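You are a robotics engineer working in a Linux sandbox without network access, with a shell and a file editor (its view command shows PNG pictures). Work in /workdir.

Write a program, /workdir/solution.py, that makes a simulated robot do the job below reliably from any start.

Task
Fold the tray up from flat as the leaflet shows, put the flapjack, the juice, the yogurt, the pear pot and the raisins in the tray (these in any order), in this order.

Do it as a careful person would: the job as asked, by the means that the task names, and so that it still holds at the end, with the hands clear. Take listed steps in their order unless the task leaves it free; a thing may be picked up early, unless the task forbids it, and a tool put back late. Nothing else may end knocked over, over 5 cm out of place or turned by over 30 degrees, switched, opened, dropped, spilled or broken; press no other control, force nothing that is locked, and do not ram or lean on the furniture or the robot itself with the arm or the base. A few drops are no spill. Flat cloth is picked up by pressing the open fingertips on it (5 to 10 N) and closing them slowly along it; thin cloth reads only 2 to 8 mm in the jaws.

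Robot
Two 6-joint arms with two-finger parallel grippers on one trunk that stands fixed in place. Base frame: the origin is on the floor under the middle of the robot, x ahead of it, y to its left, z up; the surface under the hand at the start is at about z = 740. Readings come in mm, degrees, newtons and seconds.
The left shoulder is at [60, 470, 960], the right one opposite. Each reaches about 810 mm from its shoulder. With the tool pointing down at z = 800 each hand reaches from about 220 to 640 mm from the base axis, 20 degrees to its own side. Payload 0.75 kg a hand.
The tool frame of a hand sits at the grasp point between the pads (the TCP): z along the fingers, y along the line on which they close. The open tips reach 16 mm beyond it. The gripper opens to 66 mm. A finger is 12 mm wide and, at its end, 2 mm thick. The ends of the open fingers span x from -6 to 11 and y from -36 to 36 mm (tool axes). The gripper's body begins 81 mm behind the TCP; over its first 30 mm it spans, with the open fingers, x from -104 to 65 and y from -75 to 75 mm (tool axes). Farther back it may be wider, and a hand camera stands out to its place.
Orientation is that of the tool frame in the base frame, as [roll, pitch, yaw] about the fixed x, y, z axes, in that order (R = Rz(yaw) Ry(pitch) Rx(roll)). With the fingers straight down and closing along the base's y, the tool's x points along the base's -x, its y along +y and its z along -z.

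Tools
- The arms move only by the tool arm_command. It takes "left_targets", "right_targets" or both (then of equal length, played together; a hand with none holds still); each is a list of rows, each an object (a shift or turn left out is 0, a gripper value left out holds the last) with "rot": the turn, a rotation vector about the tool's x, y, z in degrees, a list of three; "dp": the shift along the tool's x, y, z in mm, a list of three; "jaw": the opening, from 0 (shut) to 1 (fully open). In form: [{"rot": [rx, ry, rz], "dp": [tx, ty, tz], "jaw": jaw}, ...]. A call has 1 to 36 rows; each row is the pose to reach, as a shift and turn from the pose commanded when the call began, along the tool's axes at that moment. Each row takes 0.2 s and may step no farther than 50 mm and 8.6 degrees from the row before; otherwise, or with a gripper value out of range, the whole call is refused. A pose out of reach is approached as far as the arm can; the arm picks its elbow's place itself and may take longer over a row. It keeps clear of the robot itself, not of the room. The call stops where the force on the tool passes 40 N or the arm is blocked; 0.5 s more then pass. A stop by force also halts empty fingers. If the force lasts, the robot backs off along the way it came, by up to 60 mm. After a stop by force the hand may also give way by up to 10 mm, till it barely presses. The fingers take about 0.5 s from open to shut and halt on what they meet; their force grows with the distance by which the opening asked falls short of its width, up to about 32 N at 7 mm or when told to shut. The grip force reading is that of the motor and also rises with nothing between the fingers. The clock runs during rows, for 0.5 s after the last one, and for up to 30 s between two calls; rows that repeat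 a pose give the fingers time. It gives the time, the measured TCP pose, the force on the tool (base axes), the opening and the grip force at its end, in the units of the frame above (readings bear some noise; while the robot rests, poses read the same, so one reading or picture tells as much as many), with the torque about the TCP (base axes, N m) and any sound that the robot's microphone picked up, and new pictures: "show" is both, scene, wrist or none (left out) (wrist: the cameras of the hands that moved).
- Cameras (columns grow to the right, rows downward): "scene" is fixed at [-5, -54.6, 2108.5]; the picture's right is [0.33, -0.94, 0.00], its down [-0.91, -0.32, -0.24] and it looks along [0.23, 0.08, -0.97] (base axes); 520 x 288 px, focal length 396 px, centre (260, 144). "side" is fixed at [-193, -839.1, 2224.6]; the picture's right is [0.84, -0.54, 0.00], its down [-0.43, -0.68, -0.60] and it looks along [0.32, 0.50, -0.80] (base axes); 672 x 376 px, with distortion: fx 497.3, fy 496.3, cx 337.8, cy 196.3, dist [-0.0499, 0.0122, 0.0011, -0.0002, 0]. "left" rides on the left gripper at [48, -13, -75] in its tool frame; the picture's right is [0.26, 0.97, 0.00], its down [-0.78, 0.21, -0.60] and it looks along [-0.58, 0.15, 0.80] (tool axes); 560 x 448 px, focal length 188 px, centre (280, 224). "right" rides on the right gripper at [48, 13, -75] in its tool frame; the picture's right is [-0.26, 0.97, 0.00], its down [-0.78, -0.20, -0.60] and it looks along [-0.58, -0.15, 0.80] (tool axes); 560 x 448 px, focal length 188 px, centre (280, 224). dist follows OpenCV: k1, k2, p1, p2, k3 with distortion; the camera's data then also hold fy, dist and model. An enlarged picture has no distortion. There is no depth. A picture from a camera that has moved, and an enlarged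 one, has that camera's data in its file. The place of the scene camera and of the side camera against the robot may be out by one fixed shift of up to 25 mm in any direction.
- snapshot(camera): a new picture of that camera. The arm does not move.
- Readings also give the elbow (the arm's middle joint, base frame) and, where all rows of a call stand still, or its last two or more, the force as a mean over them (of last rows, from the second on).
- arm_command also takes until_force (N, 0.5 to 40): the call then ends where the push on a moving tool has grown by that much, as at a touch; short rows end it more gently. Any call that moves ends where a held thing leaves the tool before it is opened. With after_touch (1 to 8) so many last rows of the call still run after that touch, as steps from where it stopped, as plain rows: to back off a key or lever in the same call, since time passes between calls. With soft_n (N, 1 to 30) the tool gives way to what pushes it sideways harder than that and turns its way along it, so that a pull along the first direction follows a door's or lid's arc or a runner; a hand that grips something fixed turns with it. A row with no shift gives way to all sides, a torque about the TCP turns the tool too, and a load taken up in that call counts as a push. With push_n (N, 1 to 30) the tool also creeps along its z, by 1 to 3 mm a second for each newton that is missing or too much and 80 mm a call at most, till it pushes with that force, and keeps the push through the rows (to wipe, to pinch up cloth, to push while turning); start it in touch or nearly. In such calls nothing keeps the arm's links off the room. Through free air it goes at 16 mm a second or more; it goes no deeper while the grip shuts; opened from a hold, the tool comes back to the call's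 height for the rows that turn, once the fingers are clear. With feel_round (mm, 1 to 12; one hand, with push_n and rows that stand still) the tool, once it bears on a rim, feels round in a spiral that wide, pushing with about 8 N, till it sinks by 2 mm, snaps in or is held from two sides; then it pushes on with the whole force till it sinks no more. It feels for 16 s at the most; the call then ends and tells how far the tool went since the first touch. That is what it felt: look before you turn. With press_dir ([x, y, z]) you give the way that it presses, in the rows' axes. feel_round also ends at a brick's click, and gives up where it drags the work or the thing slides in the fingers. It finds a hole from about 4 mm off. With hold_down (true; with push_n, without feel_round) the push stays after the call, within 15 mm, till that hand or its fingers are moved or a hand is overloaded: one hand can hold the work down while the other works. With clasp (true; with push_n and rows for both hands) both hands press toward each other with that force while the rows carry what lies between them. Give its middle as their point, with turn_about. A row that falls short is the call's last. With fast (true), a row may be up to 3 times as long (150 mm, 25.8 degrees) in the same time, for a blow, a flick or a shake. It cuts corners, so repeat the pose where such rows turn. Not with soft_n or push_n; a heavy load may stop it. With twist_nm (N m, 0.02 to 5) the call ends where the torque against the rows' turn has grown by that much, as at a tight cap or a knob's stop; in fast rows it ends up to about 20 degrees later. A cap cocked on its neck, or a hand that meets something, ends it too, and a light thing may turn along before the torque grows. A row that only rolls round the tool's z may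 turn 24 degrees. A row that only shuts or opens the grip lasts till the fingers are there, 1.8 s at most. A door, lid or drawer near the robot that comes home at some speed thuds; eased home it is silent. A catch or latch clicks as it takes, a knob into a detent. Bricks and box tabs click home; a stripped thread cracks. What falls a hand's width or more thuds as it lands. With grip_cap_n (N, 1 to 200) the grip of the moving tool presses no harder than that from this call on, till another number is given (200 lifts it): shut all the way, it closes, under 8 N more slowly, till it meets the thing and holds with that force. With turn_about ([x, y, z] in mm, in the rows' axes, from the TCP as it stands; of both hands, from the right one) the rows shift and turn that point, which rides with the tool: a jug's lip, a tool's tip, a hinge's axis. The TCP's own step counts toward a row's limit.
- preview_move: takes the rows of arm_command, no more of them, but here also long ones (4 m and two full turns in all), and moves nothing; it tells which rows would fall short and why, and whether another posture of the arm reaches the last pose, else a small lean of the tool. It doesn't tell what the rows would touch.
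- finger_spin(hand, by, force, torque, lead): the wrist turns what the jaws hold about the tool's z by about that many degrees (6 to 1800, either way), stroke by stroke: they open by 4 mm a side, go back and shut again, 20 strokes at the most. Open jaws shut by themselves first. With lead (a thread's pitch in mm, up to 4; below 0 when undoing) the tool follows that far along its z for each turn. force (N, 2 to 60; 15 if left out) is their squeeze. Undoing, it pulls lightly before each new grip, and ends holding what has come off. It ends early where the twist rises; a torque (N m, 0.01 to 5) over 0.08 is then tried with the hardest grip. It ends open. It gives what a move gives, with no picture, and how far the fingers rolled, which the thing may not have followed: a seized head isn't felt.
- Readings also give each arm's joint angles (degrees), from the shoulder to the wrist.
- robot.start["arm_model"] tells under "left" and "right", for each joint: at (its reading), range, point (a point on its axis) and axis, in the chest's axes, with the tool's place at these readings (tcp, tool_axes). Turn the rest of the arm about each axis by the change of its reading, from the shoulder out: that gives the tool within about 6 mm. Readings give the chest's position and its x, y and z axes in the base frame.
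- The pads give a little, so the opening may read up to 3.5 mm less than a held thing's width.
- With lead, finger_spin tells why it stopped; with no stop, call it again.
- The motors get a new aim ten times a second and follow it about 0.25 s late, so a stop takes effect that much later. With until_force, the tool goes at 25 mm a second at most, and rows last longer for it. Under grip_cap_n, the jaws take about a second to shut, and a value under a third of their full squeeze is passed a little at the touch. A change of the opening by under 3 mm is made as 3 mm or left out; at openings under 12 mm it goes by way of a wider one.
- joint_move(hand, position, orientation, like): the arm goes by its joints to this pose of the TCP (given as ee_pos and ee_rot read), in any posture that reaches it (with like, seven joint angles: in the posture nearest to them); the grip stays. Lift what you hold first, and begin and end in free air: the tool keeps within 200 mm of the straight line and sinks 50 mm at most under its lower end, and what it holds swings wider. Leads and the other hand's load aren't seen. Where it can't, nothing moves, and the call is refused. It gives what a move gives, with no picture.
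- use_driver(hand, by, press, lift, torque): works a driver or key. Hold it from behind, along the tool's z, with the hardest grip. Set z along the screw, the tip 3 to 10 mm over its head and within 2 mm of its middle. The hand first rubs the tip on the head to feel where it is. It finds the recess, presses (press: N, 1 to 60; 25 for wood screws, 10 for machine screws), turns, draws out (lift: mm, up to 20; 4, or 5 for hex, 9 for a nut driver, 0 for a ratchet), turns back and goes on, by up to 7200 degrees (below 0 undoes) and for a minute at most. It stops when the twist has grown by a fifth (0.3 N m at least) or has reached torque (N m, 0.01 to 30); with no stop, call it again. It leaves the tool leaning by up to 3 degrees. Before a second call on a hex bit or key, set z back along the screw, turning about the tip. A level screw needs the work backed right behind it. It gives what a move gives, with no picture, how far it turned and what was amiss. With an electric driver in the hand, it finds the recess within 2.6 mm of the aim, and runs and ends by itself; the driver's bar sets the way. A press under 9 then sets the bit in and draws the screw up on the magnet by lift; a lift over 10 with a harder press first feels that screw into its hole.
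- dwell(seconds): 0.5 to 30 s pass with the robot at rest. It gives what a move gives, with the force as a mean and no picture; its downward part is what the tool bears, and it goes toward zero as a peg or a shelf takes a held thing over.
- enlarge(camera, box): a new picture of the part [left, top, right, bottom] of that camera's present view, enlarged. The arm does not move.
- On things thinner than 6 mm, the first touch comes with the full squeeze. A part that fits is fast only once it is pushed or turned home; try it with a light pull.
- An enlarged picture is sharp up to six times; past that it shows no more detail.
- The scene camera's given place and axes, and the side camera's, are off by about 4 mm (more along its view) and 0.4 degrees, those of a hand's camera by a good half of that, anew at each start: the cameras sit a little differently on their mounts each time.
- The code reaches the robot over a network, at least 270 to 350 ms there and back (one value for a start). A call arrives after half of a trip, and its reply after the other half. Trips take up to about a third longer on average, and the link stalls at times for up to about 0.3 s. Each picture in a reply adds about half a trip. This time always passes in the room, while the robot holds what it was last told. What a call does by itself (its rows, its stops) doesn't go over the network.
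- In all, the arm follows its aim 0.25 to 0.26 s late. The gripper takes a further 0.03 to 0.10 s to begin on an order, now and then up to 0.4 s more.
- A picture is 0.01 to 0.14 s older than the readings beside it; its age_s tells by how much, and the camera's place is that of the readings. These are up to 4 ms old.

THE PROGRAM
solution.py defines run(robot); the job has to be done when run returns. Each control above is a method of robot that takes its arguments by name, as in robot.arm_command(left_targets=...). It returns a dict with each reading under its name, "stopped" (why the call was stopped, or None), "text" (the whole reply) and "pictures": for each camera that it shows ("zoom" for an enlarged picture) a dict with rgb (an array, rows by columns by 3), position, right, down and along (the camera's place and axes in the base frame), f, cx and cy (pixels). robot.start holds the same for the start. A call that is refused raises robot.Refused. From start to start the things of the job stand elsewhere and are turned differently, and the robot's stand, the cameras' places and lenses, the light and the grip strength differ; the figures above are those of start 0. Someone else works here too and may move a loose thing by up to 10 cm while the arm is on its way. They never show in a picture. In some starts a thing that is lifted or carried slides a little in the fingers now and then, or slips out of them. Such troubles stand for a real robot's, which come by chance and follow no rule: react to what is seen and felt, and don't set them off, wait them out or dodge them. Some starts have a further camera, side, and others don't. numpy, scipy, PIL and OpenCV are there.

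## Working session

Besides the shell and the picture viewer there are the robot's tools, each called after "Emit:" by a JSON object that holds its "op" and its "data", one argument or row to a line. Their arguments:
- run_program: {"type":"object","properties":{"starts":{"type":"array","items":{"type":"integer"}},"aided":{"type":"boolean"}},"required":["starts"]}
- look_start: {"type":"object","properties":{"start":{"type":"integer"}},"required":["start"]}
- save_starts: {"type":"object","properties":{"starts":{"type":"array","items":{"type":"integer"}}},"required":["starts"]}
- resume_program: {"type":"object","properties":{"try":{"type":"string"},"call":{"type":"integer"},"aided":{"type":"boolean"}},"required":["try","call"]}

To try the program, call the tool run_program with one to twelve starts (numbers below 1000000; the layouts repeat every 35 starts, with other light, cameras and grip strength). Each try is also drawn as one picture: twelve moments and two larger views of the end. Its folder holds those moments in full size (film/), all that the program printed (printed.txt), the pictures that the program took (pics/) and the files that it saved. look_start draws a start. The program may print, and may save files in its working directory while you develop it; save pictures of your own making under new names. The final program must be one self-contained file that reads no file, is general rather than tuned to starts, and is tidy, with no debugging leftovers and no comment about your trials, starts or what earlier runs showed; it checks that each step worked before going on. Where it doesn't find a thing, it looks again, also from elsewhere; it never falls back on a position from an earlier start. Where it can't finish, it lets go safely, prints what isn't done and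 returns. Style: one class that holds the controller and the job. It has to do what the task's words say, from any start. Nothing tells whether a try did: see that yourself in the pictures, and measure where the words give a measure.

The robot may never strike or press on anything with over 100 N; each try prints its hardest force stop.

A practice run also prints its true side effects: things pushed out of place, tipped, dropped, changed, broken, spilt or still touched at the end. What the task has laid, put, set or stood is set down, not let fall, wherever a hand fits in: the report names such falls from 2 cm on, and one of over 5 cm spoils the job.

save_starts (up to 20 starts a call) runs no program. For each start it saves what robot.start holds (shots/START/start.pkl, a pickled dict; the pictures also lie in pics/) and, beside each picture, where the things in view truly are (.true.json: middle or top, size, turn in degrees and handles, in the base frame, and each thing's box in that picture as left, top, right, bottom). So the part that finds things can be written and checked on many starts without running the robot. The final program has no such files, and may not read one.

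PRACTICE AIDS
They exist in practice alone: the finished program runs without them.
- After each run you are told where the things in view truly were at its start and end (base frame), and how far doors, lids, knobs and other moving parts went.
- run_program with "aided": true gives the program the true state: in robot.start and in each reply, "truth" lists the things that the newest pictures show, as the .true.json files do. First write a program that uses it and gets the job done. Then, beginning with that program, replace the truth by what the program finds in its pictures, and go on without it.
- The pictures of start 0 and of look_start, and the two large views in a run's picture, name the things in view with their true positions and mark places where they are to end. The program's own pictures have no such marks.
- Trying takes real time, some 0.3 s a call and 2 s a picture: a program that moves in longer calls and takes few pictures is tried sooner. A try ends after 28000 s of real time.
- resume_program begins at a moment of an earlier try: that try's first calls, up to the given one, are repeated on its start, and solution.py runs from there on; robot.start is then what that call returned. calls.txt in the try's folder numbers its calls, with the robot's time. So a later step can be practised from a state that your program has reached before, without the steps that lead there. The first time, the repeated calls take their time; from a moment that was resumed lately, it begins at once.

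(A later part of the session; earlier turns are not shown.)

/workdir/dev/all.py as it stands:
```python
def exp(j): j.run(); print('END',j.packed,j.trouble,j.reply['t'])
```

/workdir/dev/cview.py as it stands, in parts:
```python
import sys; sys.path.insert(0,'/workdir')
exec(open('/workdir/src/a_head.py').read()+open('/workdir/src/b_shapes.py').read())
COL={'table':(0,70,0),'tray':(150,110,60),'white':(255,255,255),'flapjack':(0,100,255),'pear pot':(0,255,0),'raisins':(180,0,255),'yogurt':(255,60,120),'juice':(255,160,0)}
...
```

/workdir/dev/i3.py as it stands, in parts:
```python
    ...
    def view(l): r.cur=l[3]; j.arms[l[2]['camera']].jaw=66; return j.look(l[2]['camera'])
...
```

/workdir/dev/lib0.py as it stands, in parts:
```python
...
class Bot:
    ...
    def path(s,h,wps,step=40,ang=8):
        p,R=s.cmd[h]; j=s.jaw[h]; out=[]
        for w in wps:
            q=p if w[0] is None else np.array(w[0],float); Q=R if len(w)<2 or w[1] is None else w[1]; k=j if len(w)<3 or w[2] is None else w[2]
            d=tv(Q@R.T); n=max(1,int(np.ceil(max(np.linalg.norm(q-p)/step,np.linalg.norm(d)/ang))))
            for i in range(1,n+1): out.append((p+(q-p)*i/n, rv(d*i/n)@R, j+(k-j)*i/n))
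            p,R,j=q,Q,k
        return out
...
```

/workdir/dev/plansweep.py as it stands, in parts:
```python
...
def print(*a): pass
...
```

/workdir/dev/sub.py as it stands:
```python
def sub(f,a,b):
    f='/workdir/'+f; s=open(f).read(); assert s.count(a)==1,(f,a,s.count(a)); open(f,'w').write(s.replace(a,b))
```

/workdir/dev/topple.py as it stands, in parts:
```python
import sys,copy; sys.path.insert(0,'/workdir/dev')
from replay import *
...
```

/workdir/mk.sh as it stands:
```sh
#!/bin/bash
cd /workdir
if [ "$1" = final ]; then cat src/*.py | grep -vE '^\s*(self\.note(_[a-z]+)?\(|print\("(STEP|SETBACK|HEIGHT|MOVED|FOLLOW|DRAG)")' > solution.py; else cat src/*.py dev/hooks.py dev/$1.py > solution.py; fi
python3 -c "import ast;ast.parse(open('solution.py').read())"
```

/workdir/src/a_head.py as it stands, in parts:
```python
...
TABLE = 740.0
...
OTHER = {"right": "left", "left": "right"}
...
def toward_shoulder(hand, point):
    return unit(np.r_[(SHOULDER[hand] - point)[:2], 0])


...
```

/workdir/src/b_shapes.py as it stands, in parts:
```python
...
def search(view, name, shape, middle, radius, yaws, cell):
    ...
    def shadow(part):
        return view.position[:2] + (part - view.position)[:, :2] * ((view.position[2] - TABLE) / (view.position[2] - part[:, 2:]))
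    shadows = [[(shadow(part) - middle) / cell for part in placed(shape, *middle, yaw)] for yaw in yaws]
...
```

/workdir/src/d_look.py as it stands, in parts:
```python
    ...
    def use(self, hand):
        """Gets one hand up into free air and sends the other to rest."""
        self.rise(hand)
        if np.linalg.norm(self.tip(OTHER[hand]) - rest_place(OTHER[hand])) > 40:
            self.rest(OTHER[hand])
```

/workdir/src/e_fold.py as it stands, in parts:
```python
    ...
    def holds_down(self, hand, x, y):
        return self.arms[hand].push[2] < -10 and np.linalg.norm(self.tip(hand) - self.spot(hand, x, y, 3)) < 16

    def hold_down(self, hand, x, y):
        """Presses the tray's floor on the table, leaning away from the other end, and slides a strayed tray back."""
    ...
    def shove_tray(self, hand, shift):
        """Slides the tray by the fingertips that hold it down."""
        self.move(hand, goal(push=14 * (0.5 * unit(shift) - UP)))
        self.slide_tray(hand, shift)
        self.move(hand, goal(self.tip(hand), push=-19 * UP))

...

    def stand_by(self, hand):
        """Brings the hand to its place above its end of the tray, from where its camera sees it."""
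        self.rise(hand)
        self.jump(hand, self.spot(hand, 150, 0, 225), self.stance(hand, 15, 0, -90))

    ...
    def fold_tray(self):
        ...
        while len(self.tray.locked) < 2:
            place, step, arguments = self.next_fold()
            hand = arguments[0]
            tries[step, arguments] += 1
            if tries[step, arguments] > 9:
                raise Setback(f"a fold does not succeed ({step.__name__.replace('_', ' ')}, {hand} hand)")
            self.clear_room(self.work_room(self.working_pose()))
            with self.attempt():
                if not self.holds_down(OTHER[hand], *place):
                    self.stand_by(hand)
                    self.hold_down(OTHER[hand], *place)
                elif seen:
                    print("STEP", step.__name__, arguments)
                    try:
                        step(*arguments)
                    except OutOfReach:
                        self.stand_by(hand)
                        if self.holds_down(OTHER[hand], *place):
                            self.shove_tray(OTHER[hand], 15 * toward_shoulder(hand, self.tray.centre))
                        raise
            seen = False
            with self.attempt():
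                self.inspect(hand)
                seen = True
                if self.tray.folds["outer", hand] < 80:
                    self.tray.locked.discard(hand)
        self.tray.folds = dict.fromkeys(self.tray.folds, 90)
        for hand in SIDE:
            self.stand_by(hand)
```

Emit:
{"op": "resume_program", "data": {
  "try": "082_start134",
  "call": 137,
  "aided": true
}}

```text
start 134: the program ran to its end; ended at 1112 s after 391 calls; force stops 0; side effects: none; picture: runs/086_start134/film.png
truly, at the start (base frame, mm): tray middle [452.0, -85.0, 741.0], turned -84.0 degrees; flapjack middle [586.0, -369.0, 751.0], turned 67.0 degrees; tray inside top [456.0, -85.0, 743.0], turned -84.0 degrees; juice middle [607.0, 260.0, 792.0], turned 30.0 degrees; yogurt middle [689.0, -225.0, 783.0], turned -146.0 degrees; pear pot middle [366.0, -298.0, 764.0], turned -88.0 degrees; raisins middle [362.0, 374.0, 776.0], turned 109.0 degrees; tray left front ear middle [336.0, 48.0, 741.0], turned to 0.0 degrees (shut 90.0, open 0.0); tray left inner wall middle [432.0, 113.0, 741.0], turned to 0.0 degrees (shut 90.0, open 0.0); tray left wall top middle [435.0, 84.0, 741.0], turned to 0.0 degrees (shut 90.0, open 0.0); tray left outer wall middle [438.0, 54.0, 741.0], turned to 0.0 degrees (shut 90.0, open 0.0); tray right front ear middle [365.0, -239.0, 741.0], turned to 0.0 degrees (shut 90.0, open 0.0); tray right outer wall middle [466.0, -224.0, 741.0], turned to 0.0 degrees (shut 90.0, open 0.0); tray front wall middle [349.0, -95.0, 741.0], turned to 0.0 degrees (shut 90.0, open 0.0); tray right wall top middle [469.0, -254.0, 741.0], turned to 0.0 degrees (shut 90.0, open 0.0); tray right inner wall middle [472.0, -283.0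, 741.0], turned to 0.0 degrees (shut 90.0, open 0.0)
truly, at the end (base frame, mm): tray middle [393.0, -22.0, 741.0], turned -95.0 degrees; flapjack middle [497.0, -433.0, 751.0], turned 67.0 degrees; tray inside top [397.0, -23.0, 743.0], turned -95.0 degrees; juice middle [512.0, 386.0, 792.0], turned 30.0 degrees; yogurt middle [689.0, -225.0, 783.0], turned -146.0 degrees; pear pot middle [317.0, -436.0, 764.0], turned -89.0 degrees; raisins middle [412.0, 464.0, 776.0], turned 110.0 degrees; tray right wall top middle [384.0, -132.0, 794.0], turned to 90.7 degrees (shut 90.0, open 0.0); tray right outer wall middle [384.0, -135.0, 768.0], turned to 89.5 degrees (shut 90.0, open 0.0); tray right front ear middle [342.0, -128.0, 767.0], turned to 89.6 degrees (shut 90.0, open 0.0); tray right inner wall middle [384.0, -128.0, 768.0], turned to 88.5 degrees (shut 90.0, open 0.0); tray right back ear middle [426.0, -136.0, 767.0], turned to 89.6 degrees (shut 90.0, open 0.0); tray left wall top middle [403.0, 88.0, 795.0], turned to 89.7 degrees (shut 90.0, open 0.0); tray left front ear middle [361.0, 91.0, 767.0], turned to 89.6 degrees (shut 90.0, open 0.0); tray left outer wall middle [403.0, 91.0, 768.0], turned to 89.5 degrees (shut 90.0, open 0.0); tray left inner wall middle [403.0, 84.0, 768.0], turned to 89.6 degrees (shut 90.0, open 0.0)
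truly, parts that move: tray left front ear turns from 90 (shut) to 0 (open) degrees: 0 at the start, -21.6 to 137.2 on the way, 89.6 at the end; tray left inner wall turns from 90 (shut) to 0 (open) degrees: 0 at the start, 0 to 109.6 on the way, 89.6 at the end; tray left wall top turns from 90 (shut) to 0 (open) degrees: 0 at the start, 0 to 99.2 on the way, 89.7 at the end; tray left outer wall turns from 90 (shut) to 0 (open) degrees: 0 at the start, 0 to 90.9 on the way, 89.5 at the end; tray right front ear turns from 90 (shut) to 0 (open) degrees: 0 at the start, -43.1 to 139.6 on the way, 89.6 at the end; tray right outer wall turns from 90 (shut) to 0 (open) degrees: 0 at the start, 0 to 90.5 on the way, 89.5 at the end; tray front wall turns from 90 (shut) to 0 (open) degrees: 0 at the start, 0 to 150.4 on the way, 89.4 at the end; tray right wall top turns from 90 (shut) to 0 (open) degrees: 0 at the start, 0 to 99.4 on the way, 90.7 at the end
```

```bash
cd /workdir && grep -E "INSPECT|STEP|SETBACK|!!|HEIGHT|fork|square" runs/086_start134/dbg.txt | cut -c1-150
```

```text
INSPECT right 148 [397.6 -48.6 -92.6] 0.68 [-3  0  0  1 -1  0  0] [395.0, -44.0] -93.0 [0 ? 0 0 0 -0 ?] t 250.5
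INSPECT right 157 [411.5 -17.6 -92.4] 0.74 [-3  0  0  1 -1  0  0] [409.0, -14.0] -93.0 [0 ? 0 0 0 ? ?] t 267.8
INSPECT right 171 [410.5 -17.1 -92.5] 0.72 [-3  0  0  1 -1  0  1] [408.0, -13.0] -93.0 [0 ? 0 0 0 -0 ?] t 298.4
STEP lift_ear ('right', 1)
SETBACK the right hand cannot reach [ 504. -150.  789.]
INSPECT right 185 [405.4 -24.2 -91.8] 0.74 [-3  1  0  1 -1  0  1] [403.0, -20.0] -92.0 [0 ? 0 0 0 -0 ?] t 325.6
STEP lift_ear ('right', 1)
SETBACK the right hand cannot reach [ 501. -153.  791.]
INSPECT right 199 [401.  -32.3 -91.1] 0.73 [-3  1 -1  1 -1  1  1] [398.0, -28.0] -91.0 [0 ? 0 0 0 -0 ?] t 352.9
INSPECT right 211 [400.  -30.4 -91.1] 0.69 [-4  1 -1  1 -2  1  1] [398.0, -26.0] -91.0 [0 ? 0 0 0 -0 ?] t 377.2
STEP lift_ear ('right', 1)
INSPECT right 224 [399.6 -28.3 -90.6] 0.71 [-3 17  0  1 -1  1  1] [397.0, -24.0] -91.0 [-0 ? 0 0 0 -0 ?] t 404.9
STEP start_wall ('right', 1)
INSPECT right 238 [398.4 -28.5 -91.2] 0.69 [18 18  0  1 -1  0  0] [396.0, -24.0] -91.0 [21 ? 0 0 -0 0 ?] t 436.8
STEP raise_wall ('right', 1)
244 fork      r tip [91.9 85.8 45.2] err [-3.1  1.8  4.2] F [ 1.8 -3.4  1.7] w 66.0 bw=83 rbe=-38 
INSPECT right 256 [395.5 -29.4 -93.1] 0.59 [ 87 -16  -1   1  -1   1   1] [393.0, -25.0] -93.0 [87 ? 0 0 0 0 ?] t 487.8
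INSPECT right 268 [394.8 -28.  -93.1] 0.57 [ 86 -16  -1   1  -2   1   1] [393.0, -24.0] -93.0 [87 -16 0 ? 0 ? ?] t 512.1
STEP lift_ear ('right', -1)
INSPECT right 281 [396.8 -25.3 -94.1] 0.53 [ 88 -16   0  16  -2   2   1] [392.0, -21.0] -94.0 [87 -16 -0 ? 0 0 ?] t 539.5
STEP start_wall ('right', -1)
INSPECT right 295 [395.3 -24.8 -93.6] 0.58 [ 87 -16  22  18  -2   2   1] [392.0, -21.0] -94.0 [87 -16 22 ? -0 ? ?] t 571.8
STEP raise_wall ('right', -1)
301 fork      r tip [ 91.1 -87.1  41.4] err [-3.9 -3.1  0.4] F [-7.6 -0.4 -2.1] w 66.0 bw=87 fw=89 lbe=-13 rfe=-34 
INSPECT right 313 [395.6 -23.9 -92.9] 0.63 [ 86 -16  91 -21  -1   1   1] [393.0, -20.0] -93.0 [87 -16 89 ? 0 ? ?] t 622.1
STEP fold_ear ('right', 1)
INSPECT right 325 [395.5 -24.  -92.9] 0.64 [ 77  84  91 -21  -2   1   1] [393.0, -20.0] -93.0 [81 78 89 ? 0 ? ?] t 655.4
STEP fold_ear ('right', -1)
INSPECT right 337 [395.9 -24.1 -93. ] 0.66 [76 84 85 84 -2  1  1] [393.0, -20.0] -93.0 [81 78 84 79 0 ? ?] t 688.4
INSPECT left 349 [397.2 -25.  -93.1] 0.74 [ 81 -14  84 -22   1  -1  -1] [393.0, -21.0] -93.0 [81 ? 84 -22 0 ? ?] t 715.0
STEP fold_ear ('left', 1)
INSPECT left 361 [397.1 -25.4 -93.1] 0.76 [ 79  83  84 -22   1  -1   0] [393.0, -22.0] -93.0 [79 78 84 ? 0 ? ?] t 748.3
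STEP fold_ear ('left', -1)
INSPECT left 373 [397.4 -25.6 -93. ] 0.77 [80 83 82 84  1 -1 -1] [393.0, -22.0] -93.0 [79 78 82 78 ? ? ?] t 781.5
STEP lift_flap ('left',)
INSPECT left 386 [397.5 -27.6 -93.6] 0.76 [80 83 82 85  0 14  5] [393.0, -24.0] -94.0 [79 78 82 78 ? ? ?] t 808.6
STEP raise_end ('left',)
INSPECT left 405 [398.  -29.2 -93.9] 0.8 [78 84 81 84 47 42  2] [393.0, -25.0] -94.0 [78 78 81 80 ? ? 17] t 848.3
STEP lock_end ('left',)
408 square    l tip [71.9 73.4 35.1] err [ 1.9 -4.6 -6.9] F [-4.8 13.3  3.4] w 66.0 bw=92 fw=81 lbe=89 liw=17 low=47 lwt=25 rbe=78 rfe=79 
412 square    l tip [ 67.2 -74.9  45.2] err [-2.8  3.1  3.2] F [ 3.2 -7.2 -3.5] w 66.0 bw=87 fw=92 lfe=89 liw=17 low=47 lwt=25 rbe=78 rfe=79 
   !! 418 stopped in row 27 (left hand): the held thing left the tool; the commanded pose is now the measured one
   !! 425 heard: click, click
INSPECT left 435 [399.6 -31.8 -95.2] 0.74 [91 85 88 85 90 90 90] [394.0, -27.0] -95.0 [88 ? 89 ? 90 81 98] t 910.2
HEIGHT 2
INSPECT left 447 [399.3 -31.7 -95.3] 0.74 [91 85 88 86 90 90 90] [394.0, -27.0] -95.0 [88 ? 89 ? 90 90 90] t 937.4
INSPECT right 459 [395.7 -29.1 -95.3] 0.68 [89 84 89 84 -2  1  2] [393.0, -25.0] -95.0 [88 78 89 79 ? ? ?] t 963.5
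STEP lift_flap ('right',)
INSPECT right 472 [395.6 -27.  -95. ] 0.66 [89 84 90 84 -1 16  5] [393.0, -22.0] -95.0 [88 78 89 79 ? ? ?] t 990.0
STEP raise_end ('right',)
INSPECT right 491 [396.6 -27.4 -94.9] 0.68 [90 83 88 81 50 39 27] [393.0, -22.0] -95.0 [88 86 88 86 ? ? 4] t 1029.3
STEP lock_end ('right',)
   !! 499 heard: click, click
INSPECT right 510 [396.  -26.9 -94.8] 0.69 [91 85 89 86 91 90 90] [393.0, -22.0] -95.0 [89 ? 89 ? 90 ? 98] t 1069.4
HEIGHT 2
INSPECT right 522 [396.  -26.9 -94.8] 0.7 [91 86 89 86 91 90 90] [393.0, -22.0] -95.0 [89 ? 89 ? 90 ? 88] t 1096.1
```

```bash
cd /workdir && cat > /tmp/ed.py <<'EOF'
import sys,re
sys.path.insert(0,'/workdir/dev')
from sub import sub
F='src/e_fold.py'
s=open('/workdir/'+F).read()
a=s.index("                if not self.holds_down(OTHER[hand], *place):\n"); b=s.index("            seen = False\n")
s=s[:a]+'''                try:
                    if not self.holds_down(OTHER[hand], *place):
                        self.stand_by(hand)
                        self.hold_down(OTHER[hand], *place)
                    elif seen:
                        print("STEP", step.__name__, arguments)
                        step(*arguments)
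                except OutOfReach:
                    self.bring_in_reach(hand, place)
                    raise
'''+s[b:]
open('/workdir/'+F,'w').write(s)
sub(F,'''    def stand_by(self, hand):''','''    def bring_in_reach(self, hand, place):
        """Slides the tray toward the working hand; if the other one could not get hold of it, back between the two."""
        self.stand_by(hand)
        if self.holds_down(OTHER[hand], *place):
            self.shove_tray(OTHER[hand], 18 * toward_shoulder(hand, self.tray.centre))
        else:
            self.use(hand)
            self.hold_down(hand, 30, 0)

    def stand_by(self, hand):''')
sub('src/b_shapes.py','''        return view.position[:2] + (part - view.position)[:, :2] * ((view.position[2] - TABLE) / (view.position[2] - part[:, 2:]))''',
'''        rays = part - view.position
        return view.position[:2] + rays[:, :2] * (view.position[2] - TABLE) / np.maximum(-rays[:, 2:], 15)''')
EOF
python3 /tmp/ed.py; (echo "Dev.quiet=True"; cat dev/all.py) > dev/lite.py; ./mk.sh lite; cp -r src dev/src_bak_087; cat sum.sh
```

```text
#!/bin/bash
date; W=170 /workdir/last.sh "SETBACK|STEP|HEIGHT|END|MOVED|BLANK|!!|Not done${1:+|$1}" | sed -E "s/; the commanded.*//; s/[()',]//g" | awk '/^STEP/{printf "%s:%s%s ",$2,substr($3,1,1),$4; next}{print}'
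```

Emit:
{"op": "run_program", "data": {
  "starts": [138,139,169,140,141,142,144,145,146,149,150,151],
  "aided": false
}}

```text
start 138: the program ran to its end; ended at 1297 s after 585 calls; force stops 0; side effects: none; picture: runs/087_start138/film.png
truly, at the start (base frame, mm): tray middle [290.0, 9.0, 741.0], turned -99.0 degrees; flapjack middle [495.0, -311.0, 751.0], turned -114.0 degrees; tray inside top [294.0, 8.0, 743.0], turned -99.0 degrees; juice middle [513.0, 278.0, 792.0], turned 46.0 degrees; yogurt middle [227.0, -267.0, 783.0], turned -60.0 degrees; pear pot middle [569.0, -149.0, 764.0], turned 41.0 degrees; raisins middle [397.0, 282.0, 776.0], turned -75.0 degrees; tray right back ear middle [370.0, -149.0, 741.0], turned to 0.0 degrees (shut 90.0, open 0.0); tray right wall top middle [265.0, -159.0, 741.0], turned to 0.0 degrees (shut 90.0, open 0.0); tray right outer wall middle [270.0, -129.0, 741.0], turned to 0.0 degrees (shut 90.0, open 0.0); tray right inner wall middle [261.0, -188.0, 741.0], turned to 0.0 degrees (shut 90.0, open 0.0); tray left outer wall middle [311.0, 147.0, 741.0], turned to 0.0 degrees (shut 90.0, open 0.0); tray left wall top middle [316.0, 177.0, 741.0], turned to 0.0 degrees (shut 90.0, open 0.0); tray left inner wall middle [320.0, 206.0, 741.0], turned to 0.0 degrees (shut 90.0, open 0.0); tray left back ear middle [413.0, 137.0, 741.0], turned to 0.0 degrees (shut 90.0, open 0.0); tray back wall middle [392.0, -6.0, 741.0], turned to 0.0 degrees (shut 90.0, open 0.0)
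truly, at the end (base frame, mm): tray middle [392.0, -45.0, 741.0], turned -90.0 degrees; flapjack middle [391.0, -44.0, 754.0], turned 180.0 degrees; tray inside top [396.0, -45.0, 743.0], turned -90.0 degrees; juice middle [360.0, 8.0, 795.0], turned 90.0 degrees; yogurt middle [363.0, -99.0, 786.0], turned -59.0 degrees; pear pot middle [420.0, -102.0, 767.0], turned -3.0 degrees; raisins middle [425.0, 11.0, 779.0], turned -90.0 degrees; tray right wall top middle [392.0, -155.0, 794.0], turned to 91.4 degrees (shut 90.0, open 0.0); tray right front ear middle [350.0, -155.0, 767.0], turned to 89.6 degrees (shut 90.0, open 0.0); tray right outer wall middle [392.0, -158.0, 768.0], turned to 89.5 degrees (shut 90.0, open 0.0); tray right inner wall middle [392.0, -151.0, 768.0], turned to 87.8 degrees (shut 90.0, open 0.0); tray right back ear middle [434.0, -155.0, 767.0], turned to 89.6 degrees (shut 90.0, open 0.0); tray left wall top middle [393.0, 66.0, 794.0], turned to 90.8 degrees (shut 90.0, open 0.0); tray left front ear middle [350.0, 66.0, 767.0], turned to 89.6 degrees (shut 90.0, open 0.0); tray left outer wall middle [393.0, 69.0, 768.0], turned to 89.5 degrees (shut 90.0, open 0.0); tray left inner wall middle [393.0, 62.0, 768.0], turned to 88.5 degrees (shut 90.0, open 0.0)
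truly, parts that move: tray right back ear turns from 90 (shut) to 0 (open) degrees: 0 at the start, -36.8 to 139 on the way, 89.6 at the end; tray right wall top turns from 90 (shut) to 0 (open) degrees: 0 at the start, 0 to 98.4 on the way, 91.4 at the end; tray right outer wall turns from 90 (shut) to 0 (open) degrees: 0 at the start, 0 to 90.5 on the way, 89.5 at the end; tray right inner wall turns from 90 (shut) to 0 (open) degrees: 0 at the start, 0 to 109.3 on the way, 87.8 at the end; tray left outer wall turns from 90 (shut) to 0 (open) degrees: 0 at the start, 0 to 90.5 on the way, 89.5 at the end; tray left wall top turns from 90 (shut) to 0 (open) degrees: 0 at the start, 0 to 98.7 on the way, 90.8 at the end; tray left inner wall turns from 90 (shut) to 0 (open) degrees: 0 at the start, 0 to 109.3 on the way, 88.5 at the end; tray left back ear turns from 90 (shut) to 0 (open) degrees: 0 at the start, -36.7 to 139.1 on the way, 89.6 at the end

start 139: the program ran to its end; ended at 1136 s after 511 calls; force stops 0; side effects: none; picture: runs/087_start139/film.png
truly, at the start (base frame, mm): tray middle [351.0, -39.0, 741.0], turned 74.0 degrees; flapjack middle [409.0, -350.0, 751.0], turned -175.0 degrees; tray inside top [347.0, -38.0, 743.0], turned 74.0 degrees; juice middle [550.0, 324.0, 792.0], turned -14.0 degrees; yogurt middle [509.0, -356.0, 783.0], turned -141.0 degrees; pear pot middle [501.0, -273.0, 764.0], turned 12.0 degrees; raisins middle [483.0, 254.0, 776.0], turned 94.0 degrees; tray left front ear middle [408.0, -206.0, 741.0], turned to 0.0 degrees (shut 90.0, open 0.0); tray right outer wall middle [391.0, 95.0, 741.0], turned to 0.0 degrees (shut 90.0, open 0.0); tray right wall top middle [399.0, 124.0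, 741.0], turned to 0.0 degrees (shut 90.0, open 0.0); tray right back ear middle [294.0, 128.0, 741.0], turned to 0.0 degrees (shut 90.0, open 0.0); tray left inner wall middle [295.0, -230.0, 741.0], turned to 0.0 degrees (shut 90.0, open 0.0); tray left wall top middle [303.0, -202.0, 741.0], turned to 0.0 degrees (shut 90.0, open 0.0); tray left outer wall middle [312.0, -173.0, 741.0], turned to 0.0 degrees (shut 90.0, open 0.0); tray right inner wall middle [408.0, 152.0, 741.0], turned to 0.0 degrees (shut 90.0, open 0.0); tray back wall middle [252.0, -10.0, 741.0], turned to 0.0 degrees (shut 90.0, open 0.0)
truly, at the end (base frame, mm): tray middle [395.0, -31.0, 741.0], turned 90.0 degrees; flapjack middle [396.0, -28.0, 754.0], turned -173.0 degrees; tray inside top [391.0, -31.0, 743.0], turned 90.0 degrees; juice middle [363.0, 23.0, 795.0], turned 1.0 degrees; yogurt middle [365.0, -85.0, 786.0], turned -139.0 degrees; pear pot middle [428.0, -81.0, 767.0], turned 11.0 degrees; raisins middle [429.0, 26.0, 779.0], turned 90.0 degrees; tray left wall top middle [396.0, -142.0, 794.0], turned to 90.0 degrees (shut 90.0, open 0.0); tray left back ear middle [353.0, -142.0, 767.0], turned to 89.6 degrees (shut 90.0, open 0.0); tray left outer wall middle [396.0, -145.0, 768.0], turned to 89.5 degrees (shut 90.0, open 0.0); tray left inner wall middle [396.0, -138.0, 768.0], turned to 89.2 degrees (shut 90.0, open 0.0); tray left front ear middle [438.0, -142.0, 767.0], turned to 89.6 degrees (shut 90.0, open 0.0); tray right wall top middle [395.0, 79.0, 794.0], turned to 90.4 degrees (shut 90.0, open 0.0); tray right outer wall middle [395.0, 82.0, 768.0], turned to 89.5 degrees (shut 90.0, open 0.0); tray right back ear middle [353.0, 79.0, 767.0], turned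 to 89.6 degrees (shut 90.0, open 0.0); tray right inner wall middle [395.0, 75.0, 768.0], turned to 88.8 degrees (shut 90.0, open 0.0)
truly, parts that move: tray left front ear turns from 90 (shut) to 0 (open) degrees: 0 at the start, -33.6 to 137.4 on the way, 89.6 at the end; tray right outer wall turns from 90 (shut) to 0 (open) degrees: 0 at the start, 0 to 90.4 on the way, 89.5 at the end; tray right wall top turns from 90 (shut) to 0 (open) degrees: 0 at the start, 0 to 98.2 on the way, 90.4 at the end; tray right back ear turns from 90 (shut) to 0 (open) degrees: 0 at the start, -23.9 to 140.1 on the way, 89.6 at the end; tray left inner wall turns from 90 (shut) to 0 (open) degrees: 0 at the start, 0 to 109.5 on the way, 89.2 at the end; tray left wall top turns from 90 (shut) to 0 (open) degrees: 0 at the start, 0 to 99.4 on the way, 90 at the end; tray left outer wall turns from 90 (shut) to 0 (open) degrees: 0 at the start, 0 to 90.4 on the way, 89.5 at the end; tray right inner wall turns from 90 (shut) to 0 (open) degrees: 0 at the start, 0 to 109 on the way, 88.8 at the end

start 169: the program ran to its end; ended at 1170 s after 542 calls; force stops 0; side effects: none; picture: runs/087_start169/film.png
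truly, at the start (base frame, mm): tray middle [452.0, -85.0, 741.0], turned -84.0 degrees; flapjack middle [586.0, -369.0, 751.0], turned 67.0 degrees; tray inside top [456.0, -85.0, 743.0], turned -84.0 degrees; juice middle [607.0, 260.0, 792.0], turned 30.0 degrees; yogurt middle [689.0, -225.0, 783.0], turned -146.0 degrees; pear pot middle [366.0, -298.0, 764.0], turned -88.0 degrees; raisins middle [362.0, 374.0, 776.0], turned 109.0 degrees; tray right front ear middle [365.0, -239.0, 741.0], turned to 0.0 degrees (shut 90.0, open 0.0); tray right inner wall middle [472.0, -283.0, 741.0], turned to 0.0 degrees (shut 90.0, open 0.0); tray right wall top middle [469.0, -254.0, 741.0], turned to 0.0 degrees (shut 90.0, open 0.0); tray left front ear middle [336.0, 48.0, 741.0], turned to 0.0 degrees (shut 90.0, open 0.0); tray right outer wall middle [466.0, -224.0, 741.0], turned to 0.0 degrees (shut 90.0, open 0.0); tray left outer wall middle [438.0, 54.0, 741.0], turned to 0.0 degrees (shut 90.0, open 0.0); tray front wall middle [349.0, -95.0, 741.0], turned to 0.0 degrees (shut 90.0, open 0.0); tray left wall top middle [435.0, 84.0, 741.0], turned to 0.0 degrees (shut 90.0, open 0.0); tray left inner wall middle [432.0, 113.0, 741.0], turned to 0.0 degrees (shut 90.0, open 0.0)
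truly, at the end (base frame, mm): tray middle [391.0, -40.0, 741.0], turned -94.0 degrees; flapjack middle [389.0, -38.0, 754.0], turned -4.0 degrees; tray inside top [395.0, -40.0, 743.0], turned -94.0 degrees; juice middle [366.0, 17.0, 795.0], turned 87.0 degrees; yogurt middle [364.0, -90.0, 786.0], turned 169.0 degrees; pear pot middle [424.0, -91.0, 767.0], turned -120.0 degrees; raisins middle [428.0, 13.0, 779.0], turned 87.0 degrees; tray right wall top middle [383.0, -150.0, 794.0], turned to 91.6 degrees (shut 90.0, open 0.0); tray right outer wall middle [383.0, -153.0, 768.0], turned to 89.5 degrees (shut 90.0, open 0.0); tray right front ear middle [341.0, -147.0, 767.0], turned to 89.6 degrees (shut 90.0, open 0.0); tray right inner wall middle [383.0, -146.0, 768.0], turned to 87.7 degrees (shut 90.0, open 0.0); tray right back ear middle [425.0, -153.0, 767.0], turned to 89.6 degrees (shut 90.0, open 0.0); tray left wall top middle [399.0, 70.0, 794.0], turned to 90.3 degrees (shut 90.0, open 0.0); tray left front ear middle [357.0, 73.0, 767.0], turned to 89.6 degrees (shut 90.0, open 0.0); tray left outer wall middle [399.0, 73.0, 768.0], turned to 89.5 degrees (shut 90.0, open 0.0); tray left inner wall middle [399.0, 66.0, 768.0], turned to 88.9 degrees (shut 90.0, open 0.0)
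truly, parts that move: tray right front ear turns from 90 (shut) to 0 (open) degrees: 0 at the start, -41.4 to 141.9 on the way, 89.6 at the end; tray right inner wall turns from 90 (shut) to 0 (open) degrees: 0 at the start, 0 to 109.4 on the way, 87.7 at the end; tray right wall top turns from 90 (shut) to 0 (open) degrees: 0 at the start, 0 to 99.3 on the way, 91.6 at the end; tray left front ear turns from 90 (shut) to 0 (open) degrees: 0 at the start, -20.6 to 137.9 on the way, 89.6 at the end; tray right outer wall turns from 90 (shut) to 0 (open) degrees: 0 at the start, 0 to 90.5 on the way, 89.5 at the end; tray left outer wall turns from 90 (shut) to 0 (open) degrees: 0 at the start, 0 to 90.6 on the way, 89.5 at the end; tray front wall turns from 90 (shut) to 0 (open) degrees: 0 at the start, 0 to 149.9 on the way, 89.4 at the end; tray left wall top turns from 90 (shut) to 0 (open) degrees: 0 at the start, 0 to 98.3 on the way, 90.3 at the end

start 140: the program ran to its end; ended at 1284 s after 557 calls; force stops 0; side effects: none; picture: runs/087_start140/film.png
truly, at the start (base frame, mm): tray middle [395.0, -49.0, 741.0], turned -124.0 degrees; flapjack middle [586.0, -163.0, 751.0], turned 88.0 degrees; tray inside top [398.0, -51.0, 743.0], turned -124.0 degrees; juice middle [325.0, 346.0, 792.0], turned 179.0 degrees; yogurt middle [283.0, -332.0, 783.0], turned 152.0 degrees; pear pot middle [494.0, -319.0, 764.0], turned 117.0 degrees; raisins middle [524.0, 276.0, 776.0], turned 59.0 degrees; tray right back ear middle [400.0, -226.0, 741.0], turned to 0.0 degrees (shut 90.0, open 0.0); tray right outer wall middle [318.0, -166.0, 741.0], turned to 0.0 degrees (shut 90.0, open 0.0); tray right wall top middle [301.0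, -191.0, 741.0], turned to 0.0 degrees (shut 90.0, open 0.0); tray right inner wall middle [285.0, -215.0, 741.0], turned to 0.0 degrees (shut 90.0, open 0.0); tray back wall middle [481.0, -106.0, 741.0], turned to 0.0 degrees (shut 90.0, open 0.0); tray right front ear middle [231.0, -113.0, 741.0], turned to 0.0 degrees (shut 90.0, open 0.0); tray left front ear middle [390.0, 127.0, 741.0], turned to 0.0 degrees (shut 90.0, open 0.0); tray front wall middle [309.0, 8.0, 741.0], turned to 0.0 degrees (shut 90.0, open 0.0); tray left outer wall middle [472.0, 68.0, 741.0], turned to 0.0 degrees (shut 90.0, open 0.0)
truly, at the end (base frame, mm): tray middle [385.0, -31.0, 741.0], turned -90.0 degrees; flapjack middle [384.0, -31.0, 754.0], turned 0.0 degrees; tray inside top [389.0, -31.0, 743.0], turned -90.0 degrees; juice middle [353.0, 24.0, 795.0], turned -180.0 degrees; yogurt middle [347.0, -86.0, 786.0], turned 152.0 degrees; pear pot middle [410.0, -84.0, 767.0], turned 71.0 degrees; raisins middle [419.0, 26.0, 779.0], turned 91.0 degrees; tray right wall top middle [385.0, -141.0, 794.0], turned to 90.6 degrees (shut 90.0, open 0.0); tray right outer wall middle [385.0, -144.0, 768.0], turned to 89.5 degrees (shut 90.0, open 0.0); tray right front ear middle [343.0, -141.0, 767.0], turned to 89.6 degrees (shut 90.0, open 0.0); tray right inner wall middle [385.0, -137.0, 768.0], turned to 88.6 degrees (shut 90.0, open 0.0); tray right back ear middle [427.0, -141.0, 767.0], turned to 89.6 degrees (shut 90.0, open 0.0); tray left wall top middle [385.0, 79.0, 794.0], turned to 89.2 degrees (shut 90.0, open 0.0); tray left outer wall middle [385.0, 83.0, 768.0], turned to 89.5 degrees (shut 90.0, open 0.0); tray left front ear middle [342.0, 79.0, 767.0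], turned to 89.6 degrees (shut 90.0, open 0.0); tray left inner wall middle [385.0, 76.0, 768.0], turned to 90.0 degrees (shut 90.0, open 0.0)
truly, parts that move: tray right back ear turns from 90 (shut) to 0 (open) degrees: 0 at the start, -33.6 to 139.6 on the way, 89.6 at the end; tray right outer wall turns from 90 (shut) to 0 (open) degrees: 0 at the start, 0 to 90.4 on the way, 89.5 at the end; tray right wall top turns from 90 (shut) to 0 (open) degrees: 0 at the start, 0 to 99.4 on the way, 90.6 at the end; tray right inner wall turns from 90 (shut) to 0 (open) degrees: 0 at the start, 0 to 110 on the way, 88.6 at the end; tray back wall turns from 90 (shut) to 0 (open) degrees: 0 at the start, 0 to 147 on the way, 89.4 at the end; tray right front ear turns from 90 (shut) to 0 (open) degrees: 0 at the start, -42.1 to 137.7 on the way, 89.6 at the end; tray left front ear turns from 90 (shut) to 0 (open) degrees: 0 at the start, -21 to 139.2 on the way, 89.6 at the end; tray front wall turns from 90 (shut) to 0 (open) degrees: 0 at the start, 0 to 150.1 on the way, 89.4 at the end

start 141: the program ran to its end; ended at 1149 s after 520 calls; force stops 0; side effects: none; picture: runs/087_start141/film.png
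truly, at the start (base frame, mm): tray middle [399.0, -74.0, 741.0], turned -62.0 degrees; flapjack middle [432.0, -434.0, 751.0], turned 78.0 degrees; tray inside top [403.0, -73.0, 743.0], turned -62.0 degrees; juice middle [460.0, 288.0, 792.0], turned 140.0 degrees; yogurt middle [666.0, -228.0, 783.0], turned 173.0 degrees; pear pot middle [323.0, -331.0, 764.0], turned -133.0 degrees; raisins middle [444.0, 427.0, 776.0], turned 57.0 degrees; tray right front ear middle [376.0, -250.0, 741.0], turned to 0.0 degrees (shut 90.0, open 0.0); tray left inner wall middle [306.0, 102.0, 741.0], turned to 0.0 degrees (shut 90.0, open 0.0); tray left wall top middle [320.0, 76.0, 741.0], turned to 0.0 degrees (shut 90.0, open 0.0); tray left outer wall middle [334.0, 49.0, 741.0], turned to 0.0 degrees (shut 90.0, open 0.0); tray left back ear middle [422.0, 101.0, 741.0], turned to 0.0 degrees (shut 90.0, open 0.0); tray front wall middle [308.0, -122.0, 741.0], turned to 0.0 degrees (shut 90.0, open 0.0); tray right outer wall middle [464.0, -198.0, 741.0], turned to 0.0 degrees (shut 90.0, open 0.0); tray right wall top middle [478.0, -225.0, 741.0], turned to 0.0 degrees (shut 90.0, open 0.0); tray right inner wall middle [492.0, -251.0, 741.0], turned to 0.0 degrees (shut 90.0, open 0.0)
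truly, at the end (base frame, mm): tray middle [394.0, -42.0, 741.0], turned -95.0 degrees; flapjack middle [395.0, -39.0, 754.0], turned -5.0 degrees; tray inside top [398.0, -42.0, 743.0], turned -95.0 degrees; juice middle [367.0, 16.0, 795.0], turned 175.0 degrees; yogurt middle [358.0, -92.0, 786.0], turned 171.0 degrees; pear pot middle [422.0, -96.0, 767.0], turned -138.0 degrees; raisins middle [431.0, 6.0, 779.0], turned 85.0 degrees; tray right wall top middle [384.0, -152.0, 794.0], turned to 90.6 degrees (shut 90.0, open 0.0); tray right outer wall middle [384.0, -155.0, 768.0], turned to 89.5 degrees (shut 90.0, open 0.0); tray right front ear middle [342.0, -148.0, 767.0], turned to 89.6 degrees (shut 90.0, open 0.0); tray right inner wall middle [385.0, -148.0, 768.0], turned to 88.6 degrees (shut 90.0, open 0.0); tray right back ear middle [426.0, -155.0, 767.0], turned to 89.6 degrees (shut 90.0, open 0.0); tray left wall top middle [404.0, 68.0, 794.0], turned to 91.1 degrees (shut 90.0, open 0.0); tray left front ear middle [362.0, 72.0, 767.0], turned to 89.6 degrees (shut 90.0, open 0.0); tray left outer wall middle [405.0, 71.0, 768.0], turned to 89.5 degrees (shut 90.0, open 0.0); tray left inner wall middle [404.0, 64.0, 768.0], turned to 88.1 degrees (shut 90.0, open 0.0)
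truly, parts that move: tray right front ear turns from 90 (shut) to 0 (open) degrees: 0 at the start, -51.2 to 142 on the way, 89.6 at the end; tray left inner wall turns from 90 (shut) to 0 (open) degrees: 0 at the start, -0.6 to 109.9 on the way, 88.1 at the end; tray left wall top turns from 90 (shut) to 0 (open) degrees: 0 at the start, 0 to 98.8 on the way, 91.1 at the end; tray left outer wall turns from 90 (shut) to 0 (open) degrees: 0 at the start, 0 to 90.6 on the way, 89.5 at the end; tray left back ear turns from 90 (shut) to 0 (open) degrees: 0 at the start, -17.1 to 133.6 on the way, 89.6 at the end; tray front wall turns from 90 (shut) to 0 (open) degrees: 0 at the start, 0 to 152.5 on the way, 89.4 at the end; tray right outer wall turns from 90 (shut) to 0 (open) degrees: 0 at the start, -0.2 to 90.4 on the way, 89.5 at the end; tray right wall top turns from 90 (shut) to 0 (open) degrees: 0 at the start, 0 to 99.3 on the way, 90.6 at the end

start 142: the program ran to its end; ended at 1171 s after 524 calls; force stops 0; side effects: none; picture: runs/087_start142/film.png
truly, at the start (base frame, mm): tray middle [395.0, -61.0, 741.0], turned 97.0 degrees; flapjack middle [547.0, -313.0, 751.0], turned 25.0 degrees; tray inside top [391.0, -62.0, 743.0], turned 97.0 degrees; juice middle [374.0, 277.0, 792.0], turned -137.0 degrees; yogurt middle [382.0, -321.0, 783.0], turned -11.0 degrees; pear pot middle [268.0, -413.0, 764.0], turned 18.0 degrees; raisins middle [218.0, 156.0, 776.0], turned -76.0 degrees; tray left back ear middle [311.0, -217.0, 741.0], turned to 0.0 degrees (shut 90.0, open 0.0); tray left wall top middle [415.0, -230.0, 741.0], turned to 0.0 degrees (shut 90.0, open 0.0); tray left inner wall middle [418.0, -259.0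, 741.0], turned to 0.0 degrees (shut 90.0, open 0.0); tray left outer wall middle [411.0, -200.0, 741.0], turned to 0.0 degrees (shut 90.0, open 0.0); tray right back ear middle [277.0, 70.0, 741.0], turned to 0.0 degrees (shut 90.0, open 0.0); tray right outer wall middle [378.0, 78.0, 741.0], turned to 0.0 degrees (shut 90.0, open 0.0); tray back wall middle [292.0, -74.0, 741.0], turned to 0.0 degrees (shut 90.0, open 0.0); tray right wall top middle [375.0, 107.0, 741.0], turned to 0.0 degrees (shut 90.0, open 0.0); tray left front ear middle [513.0, -193.0, 741.0], turned to 0.0 degrees (shut 90.0, open 0.0)
truly, at the end (base frame, mm): tray middle [400.0, -35.0, 741.0], turned 89.0 degrees; flapjack middle [400.0, -36.0, 754.0], turned -1.0 degrees; tray inside top [396.0, -35.0, 743.0], turned 89.0 degrees; juice middle [365.0, 21.0, 795.0], turned 178.0 degrees; yogurt middle [363.0, -89.0, 786.0], turned -11.0 degrees; pear pot middle [424.0, -92.0, 767.0], turned -71.0 degrees; raisins middle [430.0, 16.0, 779.0], turned -91.0 degrees; tray left wall top middle [399.0, -145.0, 794.0], turned to 89.9 degrees (shut 90.0, open 0.0); tray left outer wall middle [399.0, -148.0, 768.0], turned to 89.5 degrees (shut 90.0, open 0.0); tray left back ear middle [356.0, -145.0, 767.0], turned to 89.6 degrees (shut 90.0, open 0.0); tray left inner wall middle [399.0, -141.0, 768.0], turned to 89.4 degrees (shut 90.0, open 0.0); tray left front ear middle [441.0, -146.0, 767.0], turned to 89.6 degrees (shut 90.0, open 0.0); tray right wall top middle [401.0, 75.0, 794.0], turned to 90.5 degrees (shut 90.0, open 0.0); tray right back ear middle [359.0, 76.0, 767.0], turned to 89.6 degrees (shut 90.0, open 0.0); tray right outer wall middle [401.0, 79.0, 768.0], turned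 to 89.5 degrees (shut 90.0, open 0.0); tray right inner wall middle [401.0, 71.0, 768.0], turned to 88.8 degrees (shut 90.0, open 0.0)
truly, parts that move: tray left back ear turns from 90 (shut) to 0 (open) degrees: 0 at the start, -35.9 to 139.8 on the way, 89.6 at the end; tray left wall top turns from 90 (shut) to 0 (open) degrees: 0 at the start, 0 to 98.5 on the way, 89.9 at the end; tray left inner wall turns from 90 (shut) to 0 (open) degrees: 0 at the start, 0 to 110.3 on the way, 89.4 at the end; tray left outer wall turns from 90 (shut) to 0 (open) degrees: 0 at the start, 0 to 90.5 on the way, 89.5 at the end; tray right back ear turns from 90 (shut) to 0 (open) degrees: 0 at the start, -15.2 to 137.2 on the way, 89.6 at the end; tray right outer wall turns from 90 (shut) to 0 (open) degrees: 0 at the start, 0 to 90.7 on the way, 89.5 at the end; tray back wall turns from 90 (shut) to 0 (open) degrees: 0 at the start, 0 to 147.7 on the way, 89.4 at the end; tray right wall top turns from 90 (shut) to 0 (open) degrees: 0 at the start, 0 to 98.7 on the way, 90.5 at the end

start 144: the program ran to its end; ended at 1124 s after 490 calls; force stops 0; side effects: none; picture: runs/087_start144/film.png
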